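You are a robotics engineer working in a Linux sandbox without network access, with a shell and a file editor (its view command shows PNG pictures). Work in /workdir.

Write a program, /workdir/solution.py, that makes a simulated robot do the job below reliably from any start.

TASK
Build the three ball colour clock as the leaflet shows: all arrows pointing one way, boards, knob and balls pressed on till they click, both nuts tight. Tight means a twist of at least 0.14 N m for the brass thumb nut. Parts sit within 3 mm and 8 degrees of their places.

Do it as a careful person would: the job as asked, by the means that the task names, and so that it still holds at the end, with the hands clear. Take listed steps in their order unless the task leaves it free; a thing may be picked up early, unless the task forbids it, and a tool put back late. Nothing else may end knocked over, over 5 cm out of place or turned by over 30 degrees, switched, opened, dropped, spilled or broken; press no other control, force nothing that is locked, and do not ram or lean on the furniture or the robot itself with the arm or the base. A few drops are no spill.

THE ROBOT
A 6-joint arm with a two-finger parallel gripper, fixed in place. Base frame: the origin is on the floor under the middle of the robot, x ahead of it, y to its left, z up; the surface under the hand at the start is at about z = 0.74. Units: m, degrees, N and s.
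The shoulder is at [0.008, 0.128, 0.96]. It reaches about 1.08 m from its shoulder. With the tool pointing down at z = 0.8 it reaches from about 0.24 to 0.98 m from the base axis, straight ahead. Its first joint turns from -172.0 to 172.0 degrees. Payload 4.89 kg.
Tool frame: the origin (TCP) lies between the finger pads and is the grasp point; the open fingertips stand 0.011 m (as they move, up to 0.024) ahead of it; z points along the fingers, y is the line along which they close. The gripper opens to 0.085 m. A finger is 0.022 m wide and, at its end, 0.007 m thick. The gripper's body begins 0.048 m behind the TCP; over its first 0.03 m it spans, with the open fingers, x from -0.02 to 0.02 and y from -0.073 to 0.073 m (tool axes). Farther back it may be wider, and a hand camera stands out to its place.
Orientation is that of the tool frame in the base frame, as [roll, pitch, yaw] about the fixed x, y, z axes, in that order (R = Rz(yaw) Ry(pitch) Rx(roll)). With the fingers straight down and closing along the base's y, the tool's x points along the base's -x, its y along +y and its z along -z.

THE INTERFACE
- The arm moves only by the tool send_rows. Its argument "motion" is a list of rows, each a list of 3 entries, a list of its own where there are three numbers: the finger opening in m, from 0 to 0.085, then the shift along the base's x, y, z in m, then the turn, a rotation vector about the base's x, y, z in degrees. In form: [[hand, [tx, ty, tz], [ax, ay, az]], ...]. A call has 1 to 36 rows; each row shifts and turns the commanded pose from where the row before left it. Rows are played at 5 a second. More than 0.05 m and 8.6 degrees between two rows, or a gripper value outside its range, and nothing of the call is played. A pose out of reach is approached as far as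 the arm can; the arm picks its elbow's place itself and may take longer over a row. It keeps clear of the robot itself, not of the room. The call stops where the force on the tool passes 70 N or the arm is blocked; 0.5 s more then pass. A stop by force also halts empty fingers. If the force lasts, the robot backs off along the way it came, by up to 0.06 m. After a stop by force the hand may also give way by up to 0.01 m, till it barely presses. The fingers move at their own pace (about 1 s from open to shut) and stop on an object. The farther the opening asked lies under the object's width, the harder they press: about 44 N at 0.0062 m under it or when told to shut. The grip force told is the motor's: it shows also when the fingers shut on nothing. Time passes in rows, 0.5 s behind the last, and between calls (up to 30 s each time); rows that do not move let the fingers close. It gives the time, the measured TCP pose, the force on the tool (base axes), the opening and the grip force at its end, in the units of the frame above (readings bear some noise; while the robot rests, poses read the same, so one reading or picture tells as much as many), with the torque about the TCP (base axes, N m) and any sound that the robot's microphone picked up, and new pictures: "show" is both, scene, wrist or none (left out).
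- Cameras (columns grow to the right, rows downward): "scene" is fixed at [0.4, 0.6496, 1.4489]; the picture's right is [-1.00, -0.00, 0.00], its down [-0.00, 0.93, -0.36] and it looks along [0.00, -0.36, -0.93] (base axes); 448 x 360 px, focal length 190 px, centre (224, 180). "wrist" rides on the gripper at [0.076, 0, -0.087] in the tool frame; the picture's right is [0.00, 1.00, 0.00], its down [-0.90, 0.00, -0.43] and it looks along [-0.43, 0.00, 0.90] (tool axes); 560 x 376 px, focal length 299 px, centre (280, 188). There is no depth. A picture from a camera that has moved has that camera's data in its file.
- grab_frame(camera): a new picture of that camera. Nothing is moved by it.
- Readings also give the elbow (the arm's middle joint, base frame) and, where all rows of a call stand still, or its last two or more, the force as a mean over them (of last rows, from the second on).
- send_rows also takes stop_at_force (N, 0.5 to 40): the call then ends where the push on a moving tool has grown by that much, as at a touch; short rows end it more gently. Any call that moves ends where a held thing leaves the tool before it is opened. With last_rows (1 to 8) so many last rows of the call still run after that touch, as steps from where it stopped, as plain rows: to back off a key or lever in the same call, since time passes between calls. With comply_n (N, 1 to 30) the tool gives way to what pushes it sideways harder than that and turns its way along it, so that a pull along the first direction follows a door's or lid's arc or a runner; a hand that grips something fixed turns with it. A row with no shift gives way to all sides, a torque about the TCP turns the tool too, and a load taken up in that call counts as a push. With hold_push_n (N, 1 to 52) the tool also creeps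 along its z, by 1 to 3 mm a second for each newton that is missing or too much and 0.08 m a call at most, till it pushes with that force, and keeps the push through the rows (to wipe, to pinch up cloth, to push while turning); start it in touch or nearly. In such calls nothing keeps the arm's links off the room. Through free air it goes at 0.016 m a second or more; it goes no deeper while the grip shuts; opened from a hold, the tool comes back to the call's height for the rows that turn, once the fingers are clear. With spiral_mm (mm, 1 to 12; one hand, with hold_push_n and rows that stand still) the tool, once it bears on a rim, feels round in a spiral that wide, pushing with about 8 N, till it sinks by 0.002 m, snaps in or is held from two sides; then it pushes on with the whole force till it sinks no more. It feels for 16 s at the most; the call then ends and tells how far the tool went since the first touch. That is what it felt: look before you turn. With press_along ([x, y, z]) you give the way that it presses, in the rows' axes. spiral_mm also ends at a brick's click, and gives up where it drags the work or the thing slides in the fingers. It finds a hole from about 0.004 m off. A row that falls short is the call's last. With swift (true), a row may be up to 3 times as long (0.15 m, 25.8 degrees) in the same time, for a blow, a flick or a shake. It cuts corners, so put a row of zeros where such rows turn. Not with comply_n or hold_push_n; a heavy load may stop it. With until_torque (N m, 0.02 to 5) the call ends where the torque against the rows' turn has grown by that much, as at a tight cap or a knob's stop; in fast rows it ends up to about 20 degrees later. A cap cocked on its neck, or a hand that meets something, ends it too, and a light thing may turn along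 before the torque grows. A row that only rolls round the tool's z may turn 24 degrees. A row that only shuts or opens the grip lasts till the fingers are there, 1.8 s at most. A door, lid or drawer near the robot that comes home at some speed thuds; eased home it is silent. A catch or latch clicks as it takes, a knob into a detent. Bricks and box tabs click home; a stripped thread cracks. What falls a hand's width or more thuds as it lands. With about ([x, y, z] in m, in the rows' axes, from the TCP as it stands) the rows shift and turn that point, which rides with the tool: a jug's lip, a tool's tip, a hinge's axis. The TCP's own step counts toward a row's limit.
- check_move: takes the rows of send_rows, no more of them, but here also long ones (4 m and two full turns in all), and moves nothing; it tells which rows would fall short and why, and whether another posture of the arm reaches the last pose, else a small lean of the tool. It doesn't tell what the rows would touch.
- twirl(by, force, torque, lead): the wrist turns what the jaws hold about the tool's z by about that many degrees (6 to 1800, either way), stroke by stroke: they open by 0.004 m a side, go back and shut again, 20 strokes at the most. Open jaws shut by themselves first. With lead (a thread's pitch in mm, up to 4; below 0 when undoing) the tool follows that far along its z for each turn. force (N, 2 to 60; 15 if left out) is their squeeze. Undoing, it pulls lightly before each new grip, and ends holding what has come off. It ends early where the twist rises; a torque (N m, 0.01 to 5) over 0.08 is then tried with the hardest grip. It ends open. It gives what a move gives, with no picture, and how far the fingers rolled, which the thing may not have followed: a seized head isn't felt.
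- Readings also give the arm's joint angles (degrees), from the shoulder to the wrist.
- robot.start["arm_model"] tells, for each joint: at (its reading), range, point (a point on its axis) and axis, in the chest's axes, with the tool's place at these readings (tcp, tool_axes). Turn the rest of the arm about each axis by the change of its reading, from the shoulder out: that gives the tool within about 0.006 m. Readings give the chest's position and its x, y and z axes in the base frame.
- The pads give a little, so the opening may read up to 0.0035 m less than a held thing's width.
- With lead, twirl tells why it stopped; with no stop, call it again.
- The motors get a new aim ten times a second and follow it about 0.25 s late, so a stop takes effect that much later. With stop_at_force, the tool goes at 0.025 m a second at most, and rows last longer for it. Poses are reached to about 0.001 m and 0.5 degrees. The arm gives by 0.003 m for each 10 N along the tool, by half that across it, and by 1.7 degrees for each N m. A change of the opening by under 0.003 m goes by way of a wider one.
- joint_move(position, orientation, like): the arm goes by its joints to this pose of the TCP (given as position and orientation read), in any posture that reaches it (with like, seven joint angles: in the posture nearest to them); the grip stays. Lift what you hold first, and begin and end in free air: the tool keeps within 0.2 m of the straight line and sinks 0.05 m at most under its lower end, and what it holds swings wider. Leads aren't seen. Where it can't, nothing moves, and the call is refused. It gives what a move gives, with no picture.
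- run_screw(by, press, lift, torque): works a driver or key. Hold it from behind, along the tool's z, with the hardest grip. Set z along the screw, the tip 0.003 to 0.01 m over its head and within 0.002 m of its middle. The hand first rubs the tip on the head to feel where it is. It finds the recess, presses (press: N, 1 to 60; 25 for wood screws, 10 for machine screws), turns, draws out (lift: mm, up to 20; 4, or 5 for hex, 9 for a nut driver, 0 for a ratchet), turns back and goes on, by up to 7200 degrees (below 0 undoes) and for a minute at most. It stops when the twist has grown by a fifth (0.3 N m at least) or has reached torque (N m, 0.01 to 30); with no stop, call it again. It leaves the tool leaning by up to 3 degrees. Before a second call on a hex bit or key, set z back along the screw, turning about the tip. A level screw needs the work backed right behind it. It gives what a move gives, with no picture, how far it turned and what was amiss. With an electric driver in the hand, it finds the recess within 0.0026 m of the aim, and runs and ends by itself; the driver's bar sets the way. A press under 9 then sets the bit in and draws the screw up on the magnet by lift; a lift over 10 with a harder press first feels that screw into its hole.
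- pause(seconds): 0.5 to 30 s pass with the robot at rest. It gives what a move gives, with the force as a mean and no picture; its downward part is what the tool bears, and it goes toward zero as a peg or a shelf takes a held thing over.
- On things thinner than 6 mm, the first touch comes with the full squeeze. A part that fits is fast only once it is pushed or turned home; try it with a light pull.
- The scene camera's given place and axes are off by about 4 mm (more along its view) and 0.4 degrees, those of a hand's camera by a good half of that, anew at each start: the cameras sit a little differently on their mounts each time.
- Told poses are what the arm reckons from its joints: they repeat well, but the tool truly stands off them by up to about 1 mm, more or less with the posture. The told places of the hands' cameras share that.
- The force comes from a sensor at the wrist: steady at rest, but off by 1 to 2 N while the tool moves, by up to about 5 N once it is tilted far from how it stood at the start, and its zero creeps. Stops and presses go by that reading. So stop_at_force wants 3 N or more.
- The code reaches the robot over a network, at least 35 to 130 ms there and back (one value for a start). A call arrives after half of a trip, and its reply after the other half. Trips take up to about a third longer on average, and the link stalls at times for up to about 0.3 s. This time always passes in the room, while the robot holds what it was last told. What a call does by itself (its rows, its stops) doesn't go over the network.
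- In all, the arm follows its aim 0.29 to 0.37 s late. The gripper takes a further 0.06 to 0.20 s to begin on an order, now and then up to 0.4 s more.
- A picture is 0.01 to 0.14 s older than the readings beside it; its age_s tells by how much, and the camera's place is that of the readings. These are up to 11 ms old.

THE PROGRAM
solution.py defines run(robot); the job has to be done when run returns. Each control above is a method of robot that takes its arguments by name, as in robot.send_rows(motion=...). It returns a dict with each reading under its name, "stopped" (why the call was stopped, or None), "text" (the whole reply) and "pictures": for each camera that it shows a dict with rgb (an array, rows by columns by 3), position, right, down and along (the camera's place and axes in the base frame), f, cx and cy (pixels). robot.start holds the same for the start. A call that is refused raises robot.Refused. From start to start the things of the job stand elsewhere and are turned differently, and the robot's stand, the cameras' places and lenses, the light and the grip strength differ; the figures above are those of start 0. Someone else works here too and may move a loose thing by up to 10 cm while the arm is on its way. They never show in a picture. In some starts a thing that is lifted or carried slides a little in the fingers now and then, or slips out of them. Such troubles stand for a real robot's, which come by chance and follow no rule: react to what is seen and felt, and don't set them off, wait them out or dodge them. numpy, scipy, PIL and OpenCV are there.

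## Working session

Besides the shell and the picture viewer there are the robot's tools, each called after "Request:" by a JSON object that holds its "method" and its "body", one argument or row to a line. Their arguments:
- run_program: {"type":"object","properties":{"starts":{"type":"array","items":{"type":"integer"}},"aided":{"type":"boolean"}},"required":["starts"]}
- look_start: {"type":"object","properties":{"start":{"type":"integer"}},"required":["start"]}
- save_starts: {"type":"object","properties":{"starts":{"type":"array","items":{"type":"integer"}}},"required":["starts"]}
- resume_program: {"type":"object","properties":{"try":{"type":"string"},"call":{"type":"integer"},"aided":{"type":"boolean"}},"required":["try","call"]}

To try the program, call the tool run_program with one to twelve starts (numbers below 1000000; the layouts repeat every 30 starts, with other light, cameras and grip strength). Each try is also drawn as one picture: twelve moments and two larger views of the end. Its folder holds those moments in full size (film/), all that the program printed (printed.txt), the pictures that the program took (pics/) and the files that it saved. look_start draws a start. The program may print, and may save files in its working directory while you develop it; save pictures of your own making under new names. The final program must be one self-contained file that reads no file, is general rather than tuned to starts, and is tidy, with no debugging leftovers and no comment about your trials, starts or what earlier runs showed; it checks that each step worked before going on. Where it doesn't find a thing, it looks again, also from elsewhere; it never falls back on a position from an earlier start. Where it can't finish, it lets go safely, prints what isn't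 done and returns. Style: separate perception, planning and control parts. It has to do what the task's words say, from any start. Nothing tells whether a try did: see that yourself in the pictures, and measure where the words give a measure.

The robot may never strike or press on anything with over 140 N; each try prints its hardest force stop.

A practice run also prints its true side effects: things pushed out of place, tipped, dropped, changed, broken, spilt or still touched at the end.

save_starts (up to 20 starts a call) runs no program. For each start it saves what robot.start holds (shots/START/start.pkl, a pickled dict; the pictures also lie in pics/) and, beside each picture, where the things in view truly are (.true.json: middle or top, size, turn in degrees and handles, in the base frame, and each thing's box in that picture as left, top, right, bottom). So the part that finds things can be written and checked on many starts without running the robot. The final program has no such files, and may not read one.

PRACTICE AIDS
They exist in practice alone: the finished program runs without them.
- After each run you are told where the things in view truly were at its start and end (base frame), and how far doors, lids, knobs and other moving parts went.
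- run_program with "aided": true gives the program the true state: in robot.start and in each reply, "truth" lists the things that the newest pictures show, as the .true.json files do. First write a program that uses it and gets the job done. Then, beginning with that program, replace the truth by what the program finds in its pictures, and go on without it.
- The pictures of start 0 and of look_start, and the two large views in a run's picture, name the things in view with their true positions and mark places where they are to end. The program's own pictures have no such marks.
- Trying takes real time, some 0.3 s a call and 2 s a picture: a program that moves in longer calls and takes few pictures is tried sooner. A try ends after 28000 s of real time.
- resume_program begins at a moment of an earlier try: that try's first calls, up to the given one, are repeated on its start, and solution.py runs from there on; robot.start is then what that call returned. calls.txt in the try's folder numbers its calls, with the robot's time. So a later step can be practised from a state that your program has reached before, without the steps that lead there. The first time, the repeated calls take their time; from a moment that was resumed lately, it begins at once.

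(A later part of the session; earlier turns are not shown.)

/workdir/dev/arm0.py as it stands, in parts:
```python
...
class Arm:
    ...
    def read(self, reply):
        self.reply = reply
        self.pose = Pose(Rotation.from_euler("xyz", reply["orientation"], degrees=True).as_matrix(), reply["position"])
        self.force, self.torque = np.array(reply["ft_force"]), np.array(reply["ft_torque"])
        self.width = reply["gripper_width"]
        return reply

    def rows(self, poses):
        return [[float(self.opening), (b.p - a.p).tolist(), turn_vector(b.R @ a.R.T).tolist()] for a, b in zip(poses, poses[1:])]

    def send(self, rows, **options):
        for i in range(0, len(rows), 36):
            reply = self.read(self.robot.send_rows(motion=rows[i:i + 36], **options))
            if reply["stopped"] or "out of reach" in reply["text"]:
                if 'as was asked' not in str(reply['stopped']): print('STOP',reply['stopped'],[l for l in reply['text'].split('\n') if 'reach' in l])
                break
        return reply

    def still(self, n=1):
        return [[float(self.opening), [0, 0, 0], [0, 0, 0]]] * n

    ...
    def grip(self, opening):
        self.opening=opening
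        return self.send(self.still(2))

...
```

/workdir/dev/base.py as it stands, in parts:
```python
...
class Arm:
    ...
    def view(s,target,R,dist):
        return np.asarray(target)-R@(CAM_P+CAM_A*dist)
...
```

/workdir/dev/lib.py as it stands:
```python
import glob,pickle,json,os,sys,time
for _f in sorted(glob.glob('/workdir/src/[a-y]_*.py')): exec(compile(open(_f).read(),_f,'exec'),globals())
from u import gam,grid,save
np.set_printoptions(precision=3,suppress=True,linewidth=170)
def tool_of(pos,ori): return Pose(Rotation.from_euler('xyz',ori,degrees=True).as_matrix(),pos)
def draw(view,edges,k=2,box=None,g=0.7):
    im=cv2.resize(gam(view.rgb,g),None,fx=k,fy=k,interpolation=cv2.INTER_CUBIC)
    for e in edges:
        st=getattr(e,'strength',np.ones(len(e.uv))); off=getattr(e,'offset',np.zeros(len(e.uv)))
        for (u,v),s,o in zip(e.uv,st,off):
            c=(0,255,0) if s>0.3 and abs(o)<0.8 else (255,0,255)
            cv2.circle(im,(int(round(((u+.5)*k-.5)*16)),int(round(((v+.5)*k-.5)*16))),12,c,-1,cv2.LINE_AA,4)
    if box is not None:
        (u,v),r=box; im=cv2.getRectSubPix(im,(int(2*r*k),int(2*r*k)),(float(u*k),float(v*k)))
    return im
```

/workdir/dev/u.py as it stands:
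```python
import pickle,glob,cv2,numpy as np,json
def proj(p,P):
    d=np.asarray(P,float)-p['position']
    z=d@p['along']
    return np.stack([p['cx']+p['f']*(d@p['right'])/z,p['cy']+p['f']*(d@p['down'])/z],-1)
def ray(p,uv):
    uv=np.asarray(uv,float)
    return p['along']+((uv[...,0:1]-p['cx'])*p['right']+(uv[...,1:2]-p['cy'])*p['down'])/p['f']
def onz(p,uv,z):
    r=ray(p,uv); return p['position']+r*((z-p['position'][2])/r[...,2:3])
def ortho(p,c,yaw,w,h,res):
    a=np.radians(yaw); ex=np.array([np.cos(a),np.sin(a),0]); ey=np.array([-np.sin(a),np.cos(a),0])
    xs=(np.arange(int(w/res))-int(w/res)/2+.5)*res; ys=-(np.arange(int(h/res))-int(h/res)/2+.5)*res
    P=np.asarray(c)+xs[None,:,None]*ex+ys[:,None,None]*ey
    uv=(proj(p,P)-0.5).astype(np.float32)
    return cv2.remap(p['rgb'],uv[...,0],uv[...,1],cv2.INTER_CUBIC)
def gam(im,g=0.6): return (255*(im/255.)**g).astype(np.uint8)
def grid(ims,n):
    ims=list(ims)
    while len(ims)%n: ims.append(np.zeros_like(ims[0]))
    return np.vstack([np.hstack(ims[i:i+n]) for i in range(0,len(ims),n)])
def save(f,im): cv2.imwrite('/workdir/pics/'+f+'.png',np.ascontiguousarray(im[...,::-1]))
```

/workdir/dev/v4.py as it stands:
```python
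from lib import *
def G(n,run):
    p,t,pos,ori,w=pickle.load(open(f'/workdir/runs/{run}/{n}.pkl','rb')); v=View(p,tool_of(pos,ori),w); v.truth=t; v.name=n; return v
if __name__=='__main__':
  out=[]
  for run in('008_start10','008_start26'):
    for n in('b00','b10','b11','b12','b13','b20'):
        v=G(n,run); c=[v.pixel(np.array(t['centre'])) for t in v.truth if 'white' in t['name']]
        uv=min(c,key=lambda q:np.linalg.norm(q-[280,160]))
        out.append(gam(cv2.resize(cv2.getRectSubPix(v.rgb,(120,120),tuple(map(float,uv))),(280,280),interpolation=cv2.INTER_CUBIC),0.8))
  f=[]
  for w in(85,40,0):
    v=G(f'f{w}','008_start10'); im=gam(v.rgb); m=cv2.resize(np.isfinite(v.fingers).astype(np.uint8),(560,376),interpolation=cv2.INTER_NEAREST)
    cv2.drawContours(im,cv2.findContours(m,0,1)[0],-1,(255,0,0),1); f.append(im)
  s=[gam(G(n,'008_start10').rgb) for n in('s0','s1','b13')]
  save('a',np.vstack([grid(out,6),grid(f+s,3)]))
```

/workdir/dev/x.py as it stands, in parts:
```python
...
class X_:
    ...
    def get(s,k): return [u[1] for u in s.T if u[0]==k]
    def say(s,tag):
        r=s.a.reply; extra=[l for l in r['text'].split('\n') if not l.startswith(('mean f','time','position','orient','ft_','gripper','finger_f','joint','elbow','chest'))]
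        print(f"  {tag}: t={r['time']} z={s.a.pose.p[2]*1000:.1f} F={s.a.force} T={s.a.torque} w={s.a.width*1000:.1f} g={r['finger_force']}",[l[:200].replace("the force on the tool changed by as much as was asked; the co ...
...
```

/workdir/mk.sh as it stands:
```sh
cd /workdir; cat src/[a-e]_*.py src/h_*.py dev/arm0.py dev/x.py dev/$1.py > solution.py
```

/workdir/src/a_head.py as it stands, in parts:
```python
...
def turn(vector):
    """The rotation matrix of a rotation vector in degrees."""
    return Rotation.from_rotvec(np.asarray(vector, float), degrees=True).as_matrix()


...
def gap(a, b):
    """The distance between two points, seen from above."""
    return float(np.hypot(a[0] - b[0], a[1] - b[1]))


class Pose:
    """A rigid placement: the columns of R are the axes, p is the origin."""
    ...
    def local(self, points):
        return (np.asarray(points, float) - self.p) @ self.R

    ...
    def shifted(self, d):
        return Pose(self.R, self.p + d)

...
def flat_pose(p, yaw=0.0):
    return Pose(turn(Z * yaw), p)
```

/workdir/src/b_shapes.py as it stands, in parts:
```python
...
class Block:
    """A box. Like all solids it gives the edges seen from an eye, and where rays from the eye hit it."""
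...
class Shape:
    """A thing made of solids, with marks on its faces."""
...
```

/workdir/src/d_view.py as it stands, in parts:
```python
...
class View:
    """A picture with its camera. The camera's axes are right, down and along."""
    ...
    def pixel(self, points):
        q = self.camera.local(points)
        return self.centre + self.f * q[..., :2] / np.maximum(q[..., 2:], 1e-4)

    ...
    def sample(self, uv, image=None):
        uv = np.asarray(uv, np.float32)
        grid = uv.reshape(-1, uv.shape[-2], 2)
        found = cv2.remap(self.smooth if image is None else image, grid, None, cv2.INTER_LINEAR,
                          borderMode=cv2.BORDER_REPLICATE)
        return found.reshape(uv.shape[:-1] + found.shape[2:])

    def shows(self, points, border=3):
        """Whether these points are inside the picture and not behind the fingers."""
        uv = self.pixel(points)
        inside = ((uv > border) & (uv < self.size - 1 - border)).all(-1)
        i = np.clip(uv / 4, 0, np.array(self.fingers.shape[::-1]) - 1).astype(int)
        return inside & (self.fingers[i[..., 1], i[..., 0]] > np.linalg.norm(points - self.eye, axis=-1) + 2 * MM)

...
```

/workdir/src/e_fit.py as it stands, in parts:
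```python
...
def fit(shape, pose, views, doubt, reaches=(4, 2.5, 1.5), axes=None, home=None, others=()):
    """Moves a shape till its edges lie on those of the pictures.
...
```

```bash
cd /workdir && cat runs/014_start28/printed.txt | cut -c1-260 | head -12; cat runs/014_start28/calls.txt | tail -20
```

```text
[46.0, 40.0, 0.0, 85.4, 125.3, 89.9, 90.5] [[-170.  170.]
 [ -95.  112.]
 [   2.  164.]
 [ -66.  273.]
 [-170.  170.]
 [-175.  175.]]
  start: t=413.0 z=816.3 F=[-0.3 -0.7  0.8] T=[ 0.03 -0.08  0.01] w=22.0 g=19.9 ['stopped in row 10: F']
      [([0.491, 0.502, 0.769], -45.0, 0, [0.748, 0.791]), ([0.444, 0.591, 0.794], -73.0, 0, [0.787, 0.801])]
  turn: t=415.3 z=816.0 F=[-1.4 -3.2  5.2] T=[-0.02 -0.06  0.03] w=22.0 g=19.6 []
      [([0.491, 0.502, 0.769], -45.0, 0, [0.748, 0.791]), ([0.444, 0.591, 0.794], -132.0, 0, [0.787, 0.801])]
STOP None ['out of reach, approached as far as the arm can: row 4 (row 4: joint 6 at its end (1 is at the shoulder); short by 0.0 m and 4.0 degrees)']
  turn: t=416.8 z=815.8 F=[-3.2 -1.1  2.9] T=[-0.03 -0.09  0.02] w=22.0 g=19.8 ['out of reach, approached as far as the arm can: row 4 (row 4: joint 6 at its end (1 is at the shoulder); short by 0.0 m and 4.0 degrees)']
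268 409.2 s send_rows
269 410.4 s send_rows
270 413.0 s send_rows
271 413.0 s grab_frame
272 415.3 s send_rows
273 415.3 s grab_frame
274 416.8 s send_rows
275 416.8 s grab_frame
276 417.6 s send_rows
277 417.7 s grab_frame
278 418.5 s send_rows
279 418.6 s grab_frame
280 454.5 s twirl
281 454.5 s grab_frame
282 516.8 s twirl
283 516.9 s grab_frame
284 585.9 s twirl
285 585.9 s grab_frame
286 649.9 s twirl
287 649.9 s grab_frame
```

```bash
cd /workdir
cat > dev/e9.py <<'E'
def run(robot):
    s=X_(robot); a=s.a; a.opening=0.033
    def tr():
        s.a.truth=robot.grab_frame(camera='wrist').get('truth',[])
        print('     ',[(t['centre'],t['yaw'],t['tilt'],t['foot_top_z']) for t in a.truth if 'brass' in t['name'] and gap(t['centre'],a.pose.p)<0.04 or 'base' in t['name']])
    def tq(n=6):
        T=[]
        for i in range(n): a.read(robot.pause(seconds=0.5)); T.append(a.torque[2])
        return np.mean(T),np.std(T)
    a.read(robot.pause(seconds=0.5))
    print('zero',tq(12)); tr()
    a.grip(0.0); print('grip',tq(),a.width,a.force)
    for i in range(12):
        a.send([[0.0,[0,0,0],[0,0,-3]]]*2+a.still(1)); print(i,round(a.pose.yaw,1),'T',np.array(tq(4))*100,a.width,a.force)
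        if i%3==2: tr()
E
sh mk.sh e9
```

```text
(no output)
```

Request:
{"method": "resume_program", "body": {
  "try": "014_start28",
  "call": 286,
  "aided": true
}}

```text
start 28: the program ran to its end; ended at 736 s after 85 calls; force stops 0; side effects: clock nut1 is still touched; picture: runs/015_start28/film.png
truly, at the start (base frame, m): clock kit base middle [0.491, 0.502, 0.769], turned -45.0 degrees; black ball bar middle [0.34, 0.488, 0.763], turned -36.0 degrees; cream spacer middle [0.281, 0.4, 0.749], turned -134.0 degrees; blue controller board middle [0.163, 0.777, 0.752], turned 58.0 degrees; red timekeeper board middle [0.401, 0.711, 0.754], turned -171.0 degrees; green lamp board middle [0.237, 0.449, 0.747], turned -26.0 degrees; green lamp board middle [0.126, 0.645, 0.747], turned 94.0 degrees; green lamp board middle [0.31, 0.8, 0.747], turned -159.0 degrees; orange setting knob middle [0.37, 0.326, 0.747], turned -93.0 degrees; brass thumb nut middle [0.329, 0.36, 0.747], turned 45.0 degrees; brass thumb nut middle [0.63, 0.514, 0.747], turned 17.0 degrees; white diffuser ball middle [0.494, 0.259, 0.768], turned -82.0 degrees; white diffuser ball middle [0.825, 0.316, 0.76], turned -55.0 degrees; white diffuser ball middle [0.693, 0.259, 0.768], turned 11.0 degrees; grey project board middle [0.455, 0.467, 0.749], turned -45.0 degrees
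truly, at the end (base frame, m): clock kit base middle [0.491, 0.502, 0.769], turned -45.0 degrees; black ball bar middle [0.511, 0.523, 0.783], turned -45.0 degrees; blue controller board middle [0.443, 0.504, 0.77], turned -45.0 degrees; red timekeeper board middle [0.511, 0.437, 0.763], turned -45.0 degrees; green lamp board middle [0.311, 0.8, 0.747], turned -157.0 degrees; orange setting knob middle [0.457, 0.49, 0.78], turned 177.0 degrees; brass thumb nut middle [0.329, 0.36, 0.747], turned 45.0 degrees; brass thumb nut middle [0.444, 0.591, 0.788], turned -95.0 degrees; white diffuser ball middle [0.494, 0.259, 0.768], turned -82.0 degrees; grey project board middle [0.456, 0.467, 0.749], turned -45.0 degrees; colour clock leaflet middle [0.666, 0.729, 0.873], turned -58.0 degrees
zero (np.float64(-0.0016666666666666663), np.float64(0.006871842709362768))
      [([0.491, 0.502, 0.769], -45.0, 0, [0.748, 0.791]), ([0.444, 0.591, 0.788], -94.0, 0, [0.781, 0.795])]
grip (np.float64(0.030000000000000002), np.float64(0.00816496580927726)) 0.0216 [0.5 0.4 0.5]
0 -93.2 T [2.75 3.11] 0.022 [-0.8  0.2  1.1]
1 -99.4 T [-1.5   1.12] 0.022 [1.2 0.2 0.8]
2 -105.5 T [-4.5  0.5] 0.0216 [-0.4 -0.3  2. ]
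      [([0.491, 0.502, 0.769], -45.0, 0, [0.748, 0.791]), ([0.444, 0.591, 0.788], -94.0, 0, [0.781, 0.795])]
3 -111.1 T [5.75 1.09] 0.0212 [-0.1  0.6  0.7]
4 -117.3 T [7.75 2.17] 0.0216 [0.  0.  1.1]
5 -123.1 T [2.75 1.64] 0.022 [ 0.8 -0.2  1.1]
      [([0.491, 0.502, 0.769], -45.0, 0, [0.748, 0.791]), ([0.444, 0.591, 0.788], -95.0, 0, [0.781, 0.795])]
6 -129.3 T [-0.75  1.79] 0.022 [0.5 0.  0.8]
7 -135.4 T [-3.5   2.06] 0.0216 [0.3 0.1 1. ]
8 -141.0 T [7.   1.22] 0.0212 [0.2 1.1 1.1]
      [([0.491, 0.502, 0.769], -45.0, 0, [0.748, 0.791]), ([0.444, 0.591, 0.788], -95.0, 0, [0.781, 0.795])]
9 -147.2 T [10.    1.22] 0.0216 [0.2 0.  1.4]
10 -153.3 T [4.5 0.5] 0.022 [-0.4 -0.1  1.5]
11 -159.6 T [0.75 1.64] 0.022 [-1.1  3.3  1. ]
      [([0.491, 0.502, 0.769], -45.0, 0, [0.748, 0.791]), ([0.444, 0.591, 0.788], -95.0, 0, [0.781, 0.795])]
```

```bash
cd /workdir
cat > dev/e9.py <<'E'
def run(robot):
    s=X_(robot); a=s.a; a.opening=0.033
    def tr():
        s.a.truth=robot.grab_frame(camera='wrist').get('truth',[])
        return [(t['yaw']) for t in a.truth if 'brass' in t['name'] and gap(t['centre'],a.pose.p)<0.04 or 'base' in t['name']]
    a.read(robot.pause(seconds=0.5)); y0=a.pose.yaw
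    for speed in(2,7.5):
      for lim in(0.10,0.13,0.15,0.17,0.19,0.22):
        a.grip(0.0); t0=a.torque[2]
        r=a.send([[0.0,[0,0,0],[0,0,-speed]]]*int(60/speed),until_torque=lim)
        print(speed,lim,'T0',t0,'turned',round(y0-a.pose.yaw,1),'T',a.torque[2],r['stopped'],tr())
        a.grip(0.033); d=y0-a.pose.yaw; n=int(d/7.5)+1; a.send([[0.033,[0,0,0],[0,0,d/n]]]*n+a.still(1))
    for lim in(0.14,0.16,0.18):
        a.read(robot.twirl(by=120,force=15,torque=lim)); s.say('twirl %s'%lim); print(tr())
E
sh mk.sh e9
```

```text
(no output)
```

Request:
{"method": "resume_program", "body": {
  "try": "014_start28",
  "call": 286,
  "aided": true
}}

```text
start 28: the program ran to its end; ended at 780 s after 67 calls; force stops 0; side effects: none; picture: runs/016_start28/film.png
truly, at the start (base frame, m): clock kit base middle [0.491, 0.502, 0.769], turned -45.0 degrees; black ball bar middle [0.34, 0.488, 0.763], turned -36.0 degrees; cream spacer middle [0.281, 0.4, 0.749], turned -134.0 degrees; blue controller board middle [0.163, 0.777, 0.752], turned 58.0 degrees; red timekeeper board middle [0.401, 0.711, 0.754], turned -171.0 degrees; green lamp board middle [0.237, 0.449, 0.747], turned -26.0 degrees; green lamp board middle [0.126, 0.645, 0.747], turned 94.0 degrees; green lamp board middle [0.31, 0.8, 0.747], turned -159.0 degrees; orange setting knob middle [0.37, 0.326, 0.747], turned -93.0 degrees; brass thumb nut middle [0.329, 0.36, 0.747], turned 45.0 degrees; brass thumb nut middle [0.63, 0.514, 0.747], turned 17.0 degrees; white diffuser ball middle [0.494, 0.259, 0.768], turned -82.0 degrees; white diffuser ball middle [0.825, 0.316, 0.76], turned -55.0 degrees; white diffuser ball middle [0.693, 0.259, 0.768], turned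 11.0 degrees; grey project board middle [0.455, 0.467, 0.749], turned -45.0 degrees
truly, at the end (base frame, m): clock kit base middle [0.491, 0.502, 0.769], turned -45.0 degrees; black ball bar middle [0.511, 0.523, 0.783], turned -45.0 degrees; cream spacer middle [0.443, 0.591, 0.767], turned 75.0 degrees; blue controller board middle [0.443, 0.504, 0.77], turned -45.0 degrees; red timekeeper board middle [0.51, 0.437, 0.763], turned -45.0 degrees; green lamp board middle [0.311, 0.8, 0.747], turned -157.0 degrees; orange setting knob middle [0.457, 0.49, 0.78], turned 177.0 degrees; brass thumb nut middle [0.329, 0.36, 0.747], turned 45.0 degrees; brass thumb nut middle [0.444, 0.591, 0.788], turned -98.0 degrees; white diffuser ball middle [0.494, 0.259, 0.768], turned -82.0 degrees; grey project board middle [0.456, 0.467, 0.749], turned -45.0 degrees; colour clock leaflet middle [0.666, 0.729, 0.873], turned -58.0 degrees
unt asked; the commanded pose is now the measured one [-45.0, -94.0]
STOP stopped in row 14: the torque grew by the amount asked; the commanded pose is now the measured one []
2 0.17 T0 0.02 turned 25.1 T -0.05 stopped in row 14: the torque grew by the amount asked; the commanded pose is now the measured one [-45.0, -95.0]
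STOP stopped in row 14: the torque grew by the amount asked; the commanded pose is now the measured one []
2 0.19 T0 0.0 turned 26.0 T -0.04 stopped in row 14: the torque grew by the amount asked; the commanded pose is now the measured one [-45.0, -95.0]
2 0.22 T0 0.0 turned 59.8 T 0.16 None [-45.0, -96.0]
STOP stopped in row 2: the torque grew by the amount asked; the commanded pose is now the measured one []
7.5 0.1 T0 -0.01 turned 1.7 T -0.04 stopped in row 2: the torque grew by the amount asked; the commanded pose is now the measured one [-45.0, -96.0]
STOP stopped in row 2: the torque grew by the amount asked; the commanded pose is now the measured one []
7.5 0.13 T0 0.0 turned 1.9 T -0.06 stopped in row 2: the torque grew by the amount asked; the commanded pose is now the measured one [-45.0, -96.0]
STOP stopped in row 6: the torque grew by the amount asked; the commanded pose is now the measured one []
7.5 0.15 T0 0.0 turned 25.8 T -0.06 stopped in row 6: the torque grew by the amount asked; the commanded pose is now the measured one [-45.0, -96.0]
STOP stopped in row 6: the torque grew by the amount asked; the commanded pose is now the measured one []
7.5 0.17 T0 0.01 turned 28.1 T 0.02 stopped in row 6: the torque grew by the amount asked; the commanded pose is now the measured one [-45.0, -97.0]
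STOP stopped in row 6: the torque grew by the amount asked; the commanded pose is now the measured one []
7.5 0.19 T0 0.01 turned 26.8 T -0.03 stopped in row 6: the torque grew by the amount asked; the commanded pose is now the measured one [-45.0, -97.0]
7.5 0.22 T0 0.03 turned 59.4 T 0.2 None [-45.0, -97.0]
  twirl 0.14: t=747.0 z=811.6 F=[0.5 0.2 0.4] T=[-0.02  0.04  0.  ] w=32.8 g=0.1 ['fingers rolled: 29.0', 'strokes: 2', 'stopped: the twist at the wrist rose to the torque asked for']
[-45.0, -97.0]
  twirl 0.16: t=764.8 z=811.5 F=[-0.1  0.3  1. ] T=[-0.08 -0.03  0.  ] w=33.2 g=0.0 ['fingers rolled: 120.0', 'strokes: 3']
[-45.0, -98.0]
  twirl 0.18: t=779.6 z=811.5 F=[0.  0.2 0.8] T=[-0.04 -0.01  0.02] w=33.6 g=0.0 ['fingers rolled: 44.0', 'strokes: 2', 'stopped: the twist at the wrist rose to the torque asked for']
[-45.0, -98.0]
```

```bash
cd /workdir
cd dev && rm -f ../pics/a.png && cat > s1.py <<'E'
from lib import *
from u import ortho
def shot(n):
    s=pickle.load(open(f'/workdir/shots/{n}/start.pkl','rb')); T={}
    for f in glob.glob(f'/workdir/shots/{n}/**/*.true.json',recursive=True):
        j=json.load(open(f)); j=j if isinstance(j,list) else j.get('things',j)
        for t in j: T[(t['name'],tuple(t['centre']))]=t
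    return s,list(T.values())
if __name__=='__main__':
  ims=[]
  for n in range(30):
    s,T=shot(n); m=[t for t in T if 'project' in t['name']][0]; M=flat_pose(m['centre'],m['yaw']); l=[t for t in T if 'leaflet' in t['name']]
    print(n,m['centre'],[(M.local(t['centre']).round(3).tolist(),t['yaw']+45,t['size']) for t in l])
    if n%3==0: ims.append(cv2.resize(gam(s['pictures']['scene']['rgb'],0.8),(373,300)))
  save('a',grid(ims,5))
E
python s1.py
```

```text
0 [0.42, 0.431, 0.749] [([-0.018, 0.32, 0.124], -5.0, [0.42, 0.193, 0.265])]Traceback (most recent call last):
  File "/workdir/dev/s1.py", line 12, in <module>
    s,T=shot(n); m=[t for t in T if 'project' in t['name']][0]; M=flat_pose(m['centre'],m['yaw']); l=[t for t in T if 'leaflet' in t['name']]
                   ~~~~~~~~~~~~~~~~~~~~~~~~~~~~~~~~~~~~~~~~^^^
IndexError: list index out of range
```

```bash
cd /workdir/dev && sed -i "s/s,T=shot(n); m=\[t for t in T if 'project' in t\['name'\]\]\[0\]; M=/s,T=shot(n); m=([t for t in T if 'project' in t['name']]+[dict(centre=[0,0,0],yaw=0)])[0]; M=/" s1.py && python s1.py
```

```text
0 [0.42, 0.431, 0.749] [([-0.018, 0.32, 0.124], -5.0, [0.42, 0.193, 0.265])]
1 [0, 0, 0] []
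2 [0.349, 0.502, 0.749] [([0.01, 0.325, 0.124], 7.0, [0.42, 0.193, 0.265])]
3 [0.526, 0.467, 0.749] []
4 [0, 0, 0] []
5 [0.385, 0.396, 0.749] []
6 [0, 0, 0] []
7 [0, 0, 0] []
8 [0, 0, 0] []
9 [0.314, 0.537, 0.749] [([0.058, 0.296, 0.124], -1.0, [0.42, 0.193, 0.265])]
10 [0.349, 0.431, 0.749] [([-0.087, 0.323, 0.124], -8.0, [0.42, 0.193, 0.265])]
11 [0, 0, 0] []
12 [0.455, 0.467, 0.749] []
13 [0.526, 0.537, 0.749] []
14 [0, 0, 0] []
15 [0.42, 0.643, 0.749] []
16 [0.491, 0.431, 0.749] []
17 [0.42, 0.431, 0.749] []
18 [0, 0, 0] []
19 [0.491, 0.431, 0.749] []
20 [0, 0, 0] []
21 [0.349, 0.502, 0.749] []
22 [0.491, 0.502, 0.749] []
23 [0, 0, 0] []
24 [0, 0, 0] []
25 [0, 0, 0] []
26 [0.455, 0.396, 0.749] [([0.12, 0.308, 0.124], 4.0, [0.42, 0.193, 0.265])]
27 [0, 0, 0] []
28 [0.455, 0.467, 0.749] []
29 [0, 0, 0] []
```

View /workdir/pics/a.png

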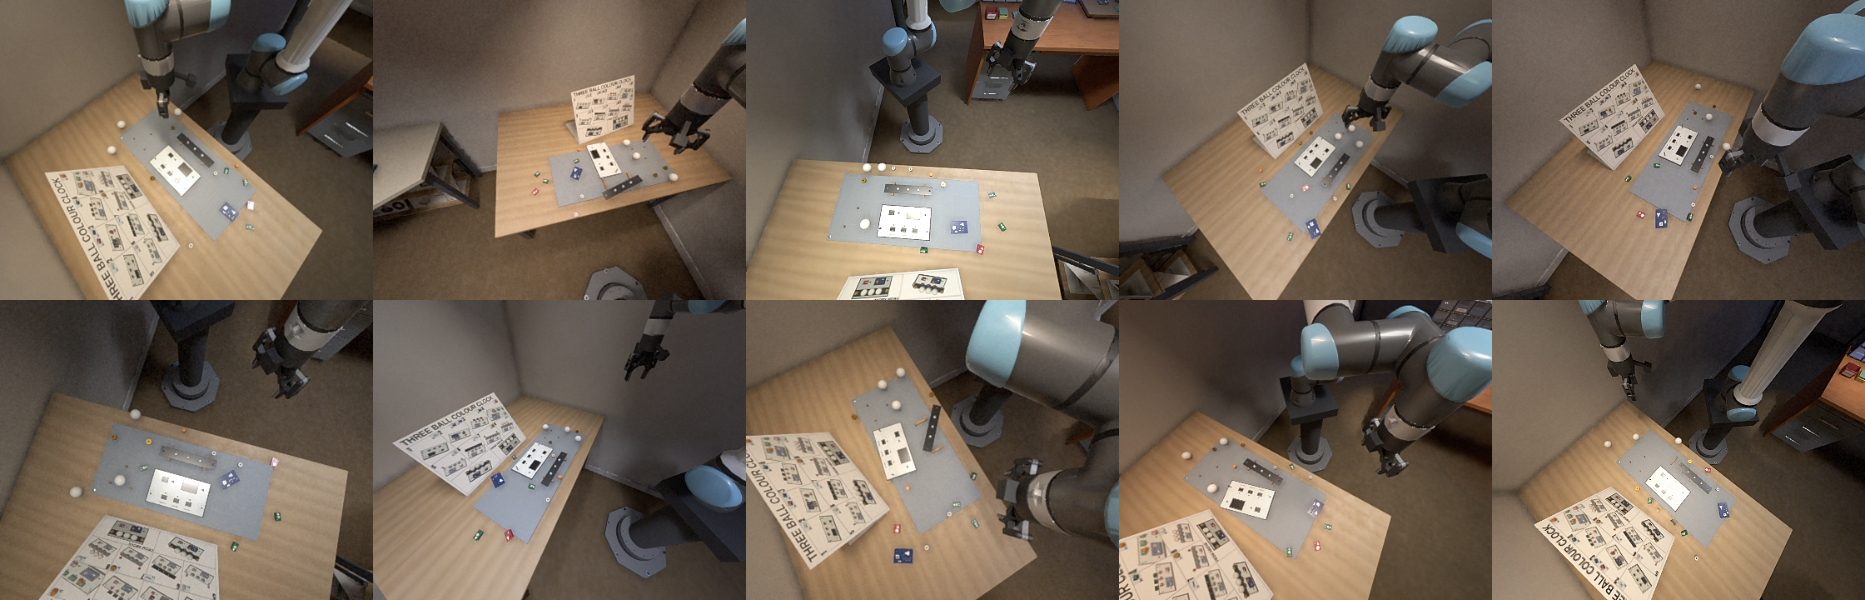

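```bash
cd /workdir && cat > src/f_find.py <<'E'
# ======================================================================== perception: finding things

class Chart:
    """A picture laid flat: what a view shows of a level rectangle about a pose, x to the right and y down the rows."""

    def __init__(self, view, frame, size, step):
        self.frame, self.step = frame, step
        self.half = (np.round(np.asarray(size) / step) - 1) / 2
        grid = np.stack(np.meshgrid(*(np.arange(2 * h + 1) for h in self.half)), -1)
        points = self.point(grid)
        self.rgb = view.sample(view.pixel(points))
        self.seen = view.shows(points, 1)

    def point(self, uv):
        xy = (np.asarray(uv, float) - self.half) * self.step
        return self.frame(np.concatenate([xy, np.zeros_like(xy[..., :1])], -1))


def warmth(rgb):
    """High on wood, low on what is grey or white."""
    return (rgb[..., 0] - rgb[..., 2]) / (rgb.sum(-1) + 20)


def lightness(rgb):
    return np.log(rgb.sum(-1) + 20)


def find_outline(charts, feature, contrast, length, width, yaws=range(0, 180, 3)):
    """The level rectangle over whose edges a feature rises most, going outward, with a score of 1 at the most.

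    Of a rectangle with no width only the edge on its -y side counts.
    """
    chart, found = charts[0], []
    maps = [np.where(c.seen, feature(c.rgb), np.nan).astype(np.float32) for c in charts]
    n, m = int(round(length / chart.step / 2)), int(round(width / chart.step / 2))
    for yaw in yaws:
        spin = cv2.getRotationMatrix2D(tuple(chart.half), float(yaw), 1.0)
        spun = np.array([cv2.warpAffine(f, spin, f.shape[::-1], borderValue=float("nan")) for f in maps])
        score = np.zeros(spun.shape[1:], np.float32)
        for axis, half, offset in ((0, n, m), (1, m, n))[:2 if m else 1]:
            rise = np.clip((np.roll(spun, -2, axis + 1) - np.roll(spun, 2, axis + 1)) / contrast, -1, 1)
            rise = np.nansum(rise, 0) / np.maximum(np.isfinite(rise).sum(0), 1)
            along = ndimage.uniform_filter1d(rise, 2 * half + 1, 1 - axis, mode="constant") * half
            score += ndimage.shift(along, np.eye(2)[axis] * -offset, order=0) if m else 0
            score -= ndimage.shift(along, np.eye(2)[axis] * offset, order=0)
        v, u = np.unravel_index(score.argmax(), score.shape)
        found.append((score[v, u] / (2 * (n + m) if m else n), yaw, cv2.invertAffineTransform(spin) @ [u, v, 1]))
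    score, yaw, uv = max(found, key=lambda f: f[0])
    return float(score), flat_pose(chart.point(uv), chart.frame.yaw + yaw)
E
cd dev && rm -f ../pics/a.png && cat > s2.py <<'E'
from s1 import *
MAT=Shape([Block(0,0,640,280,0,8,(120,125,135))],[],8)
ims=[]
for n in range(30):
    s,T=shot(n); v=View(s['pictures']['scene']); t0=time.time()
    sc,P=find_outline([Chart(v,flat_pose([0.45,0.4,0.748]),(1.7,1.7),0.006)],warmth,0.1,0.64,0.28)
    if P.R[:,1]@P.p<0: P=P@flat_pose([0,0,0],180)
    f=fit(MAT,P.shifted(-0.008*Z),[v],[20,20,1,.1,.1,3])
    m=[t['centre'] for t in T if 'project' in t['name']]
    print(n,round(sc,2),P.p,round(P.yaw),f.pose.p,round(f.pose.yaw,1),round(f.support,2),m,round(time.time()-t0,1))
    if n%3==1: ims.append(gam(np.clip(Chart(v,f.pose.shifted(0.012*Z)@flat_pose([0,0.04,0]),(1.1,0.66),0.003).rgb[::-1],0,255),0.8))
save('a',grid(ims,5))
E
python s2.py
```

```text
0 0.94 [0.416 0.434 0.748] -45 [0.416 0.436 0.739] -44.8 0.76 [[0.42, 0.431, 0.749]] 0.5
1 0.98 [0.31  0.464 0.748] -45 [0.311 0.463 0.74 ] -44.6 0.86 [] 0.5
2 0.98 [0.348 0.493 0.748] -45 [0.351 0.496 0.74 ] -44.8 0.91 [[0.349, 0.502, 0.749]] 0.5
3 0.89 [0.526 0.476 0.748] -45 [0.529 0.474 0.739] -45.1 0.74 [[0.526, 0.467, 0.749]] 0.5
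4 0.87 [0.348 0.578 0.748] -45 [0.346 0.573 0.739] -45.4 0.79 [] 0.5
5 0.96 [0.386 0.396 0.748] -45 [0.386 0.397 0.739] -44.7 0.9 [[0.385, 0.396, 0.749]] 0.5
6 0.96 [0.488 0.574 0.748] -45 [0.489 0.581 0.739] -45.0 0.92 [] 0.5
7 0.96 [0.348 0.57  0.748] -45 [0.352 0.57  0.74 ] -45.2 0.91 [] 0.4
8 0.88 [0.344 0.498 0.748] -45 [0.347 0.497 0.74 ] -45.3 0.82 [] 0.4
9 0.93 [0.314 0.536 0.748] -45 [0.313 0.533 0.739] -45.3 0.8 [[0.314, 0.537, 0.749]] 0.4
10 0.94 [0.344 0.43  0.748] -45 [0.352 0.431 0.74 ] -45.1 0.89 [[0.349, 0.431, 0.749]] 0.5
11 0.93 [0.42  0.565 0.748] -45 [0.42  0.576 0.74 ] -44.8 0.84 [] 0.5
12 0.94 [0.454 0.464 0.748] -45 [0.458 0.467 0.739] -44.7 0.79 [[0.455, 0.467, 0.749]] 0.5
13 0.85 [0.526 0.544 0.748] -45 [0.527 0.543 0.74 ] -45.3 0.85 [[0.526, 0.537, 0.749]] 0.5
14 0.91 [0.467 0.604 0.748] -45 [0.466 0.604 0.74 ] -44.8 0.78 [] 0.4
15 0.99 [0.42  0.642 0.748] -45 [0.417 0.647 0.739] -45.2 0.94 [[0.42, 0.643, 0.749]] 0.3
16 0.93 [0.484 0.434 0.748] -45 [0.488 0.438 0.741] -44.6 0.84 [[0.491, 0.431, 0.749]] 0.4
17 0.94 [0.412 0.43  0.748] -45 [0.417 0.429 0.74 ] -44.9 0.89 [[0.42, 0.431, 0.749]] 0.3
18 0.92 [0.454 0.616 0.748] -45 [0.455 0.614 0.739] -45.4 0.75 [] 0.5
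19 0.91 [0.505 0.43  0.748] -45 [0.5   0.43  0.739] -45.2 0.78 [[0.491, 0.431, 0.749]] 0.4
20 0.88 [0.501 0.502 0.748] -45 [0.498 0.499 0.74 ] -45.1 0.86 [] 0.3
21 0.92 [0.352 0.506 0.748] -45 [0.349 0.504 0.74 ] -44.7 0.85 [[0.349, 0.502, 0.749]] 0.4
22 0.9 [0.48  0.489 0.748] -45 [0.479 0.496 0.74 ] -45.1 0.72 [[0.491, 0.502, 0.749]] 0.4
23 0.95 [0.42  0.574 0.748] -45 [0.424 0.573 0.739] -45.1 0.9 [] 0.4
24 0.97 [0.42  0.43  0.748] -45 [0.42  0.429 0.741] -44.8 0.86 [] 0.3
25 0.93 [0.454 0.54  0.748] -45 [0.45  0.544 0.741] -45.2 0.85 [] 0.3
26 0.96 [0.45  0.4   0.748] -45 [0.449 0.396 0.74 ] -45.1 0.93 [[0.455, 0.396, 0.749]] 0.4
27 0.97 [0.416 0.434 0.748] -45 [0.421 0.432 0.74 ] -45.0 0.92 [] 0.4
28 0.98 [0.458 0.459 0.748] -45 [0.461 0.463 0.74 ] -44.9 0.9 [[0.455, 0.467, 0.749]] 0.3
29 0.84 [0.306 0.536 0.748] -45 [0.309 0.534 0.739] -45.0 0.79 [] 0.4
```

View /workdir/pics/a.png

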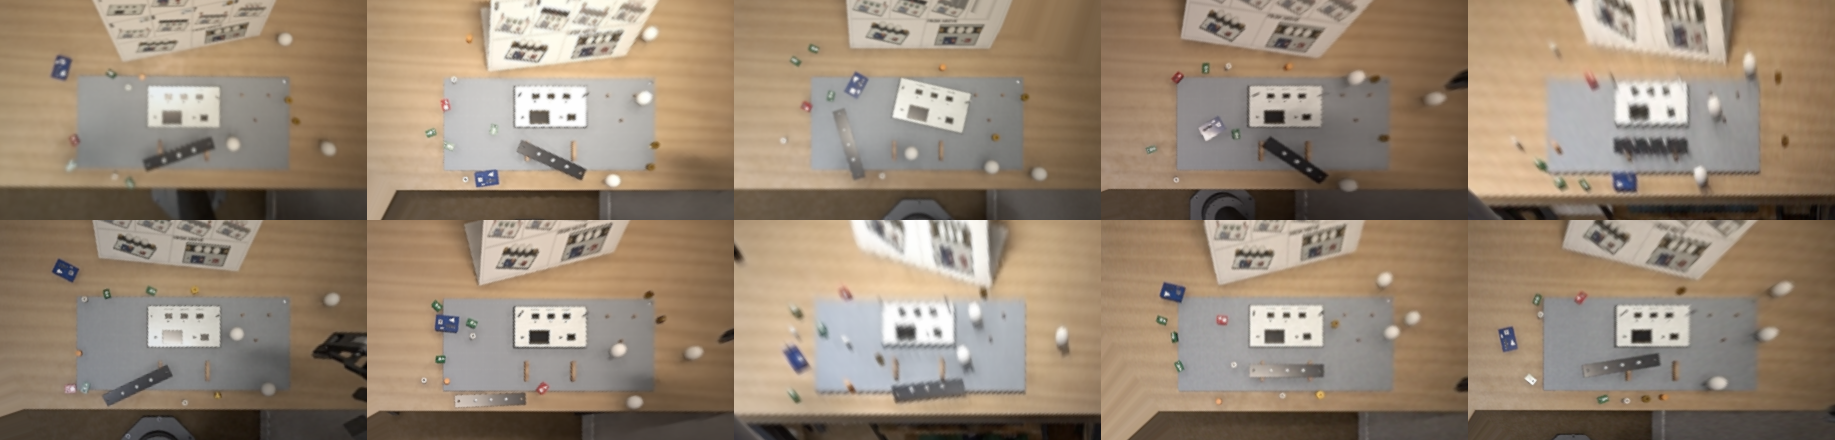

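```bash
cd /workdir/dev && rm -f ../pics/a.png && cat > s3.py <<'E'
from s1 import *
from v4 import G
MAT=Shape([Block(0,0,640,280,0,8,(120,125,135))],[],8)
V=[G(n,'010_start28') for n in('001','002','028knob','004cal')]
mount=Pose(turn(np.array([23.33,13.69,4.43])/100),np.array([-0.95,2.04,-0.21])/1000)
for v in V: v.mount(mount)
f=fit(MAT,flat_pose([0.455,0.467,0.74],-45),V,[20,20,1,.1,.1,3]); print(f.pose.p,f.pose.yaw,f.support); M=f.pose
def ch(v,c,size,z,step=0.0005):
    im=gam(np.clip(Chart(v,M@flat_pose([c[0],c[1],z]),size,step).rgb[::-1],0,255),0.8).copy()
    for k in range(-400,400,20):
        u=int((k/1000-c[0]+size[0]/2)/step); w=int((c[1]-k/1000+size[1]/2)/step)
        if 0<=u<im.shape[1]: cv2.line(im,(u,0),(u,8),(255,0,0),1); cv2.putText(im,str(k),(u-10,20),0,0.33,(255,0,0))
        if 0<=w<im.shape[0]: cv2.line(im,(0,w),(8,w),(255,0,0),1); cv2.putText(im,str(k),(10,w+4),0,0.33,(255,0,0))
    return im
top=np.hstack([ch(V[2],(0,-0.11),(0.26,0.2),0.018),ch(V[1],(0.22,0.06),(0.24,0.2),0.014),ch(V[1],(0.22,-0.12),(0.2,0.2),0.0)])
ims=[]
for n in(9,2,10):
    s,T=shot(n); v=View(s['pictures']['scene']); l=[t for t in T if 'leaflet' in t['name']][0]; L=flat_pose(l['centre'][:2]+[0.74],l['yaw'])
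    im=cv2.resize(gam(v.rgb,0.7),None,fx=2,fy=2,interpolation=cv2.INTER_CUBIC)
    for x in(-0.21,0.21):
        P=L(np.array([[x,-0.0965,0],[x,0.0965,0.265],[x,0.0965,0]])); cv2.polylines(im,[((v.pixel(P)+.5)*2).astype(np.int32)],True,(255,0,0),1)
    c=v.pixel(L([0,0,0.1]))*2; ims.append(cv2.getRectSubPix(im,(466,400),tuple(map(float,c))))
b=np.hstack(ims); save('a',np.vstack([top[:,:1398],b]))
E
python s3.py
```

```text
[0.455 0.468 0.74 ] -44.79354185815235 0.8024318703471354
```

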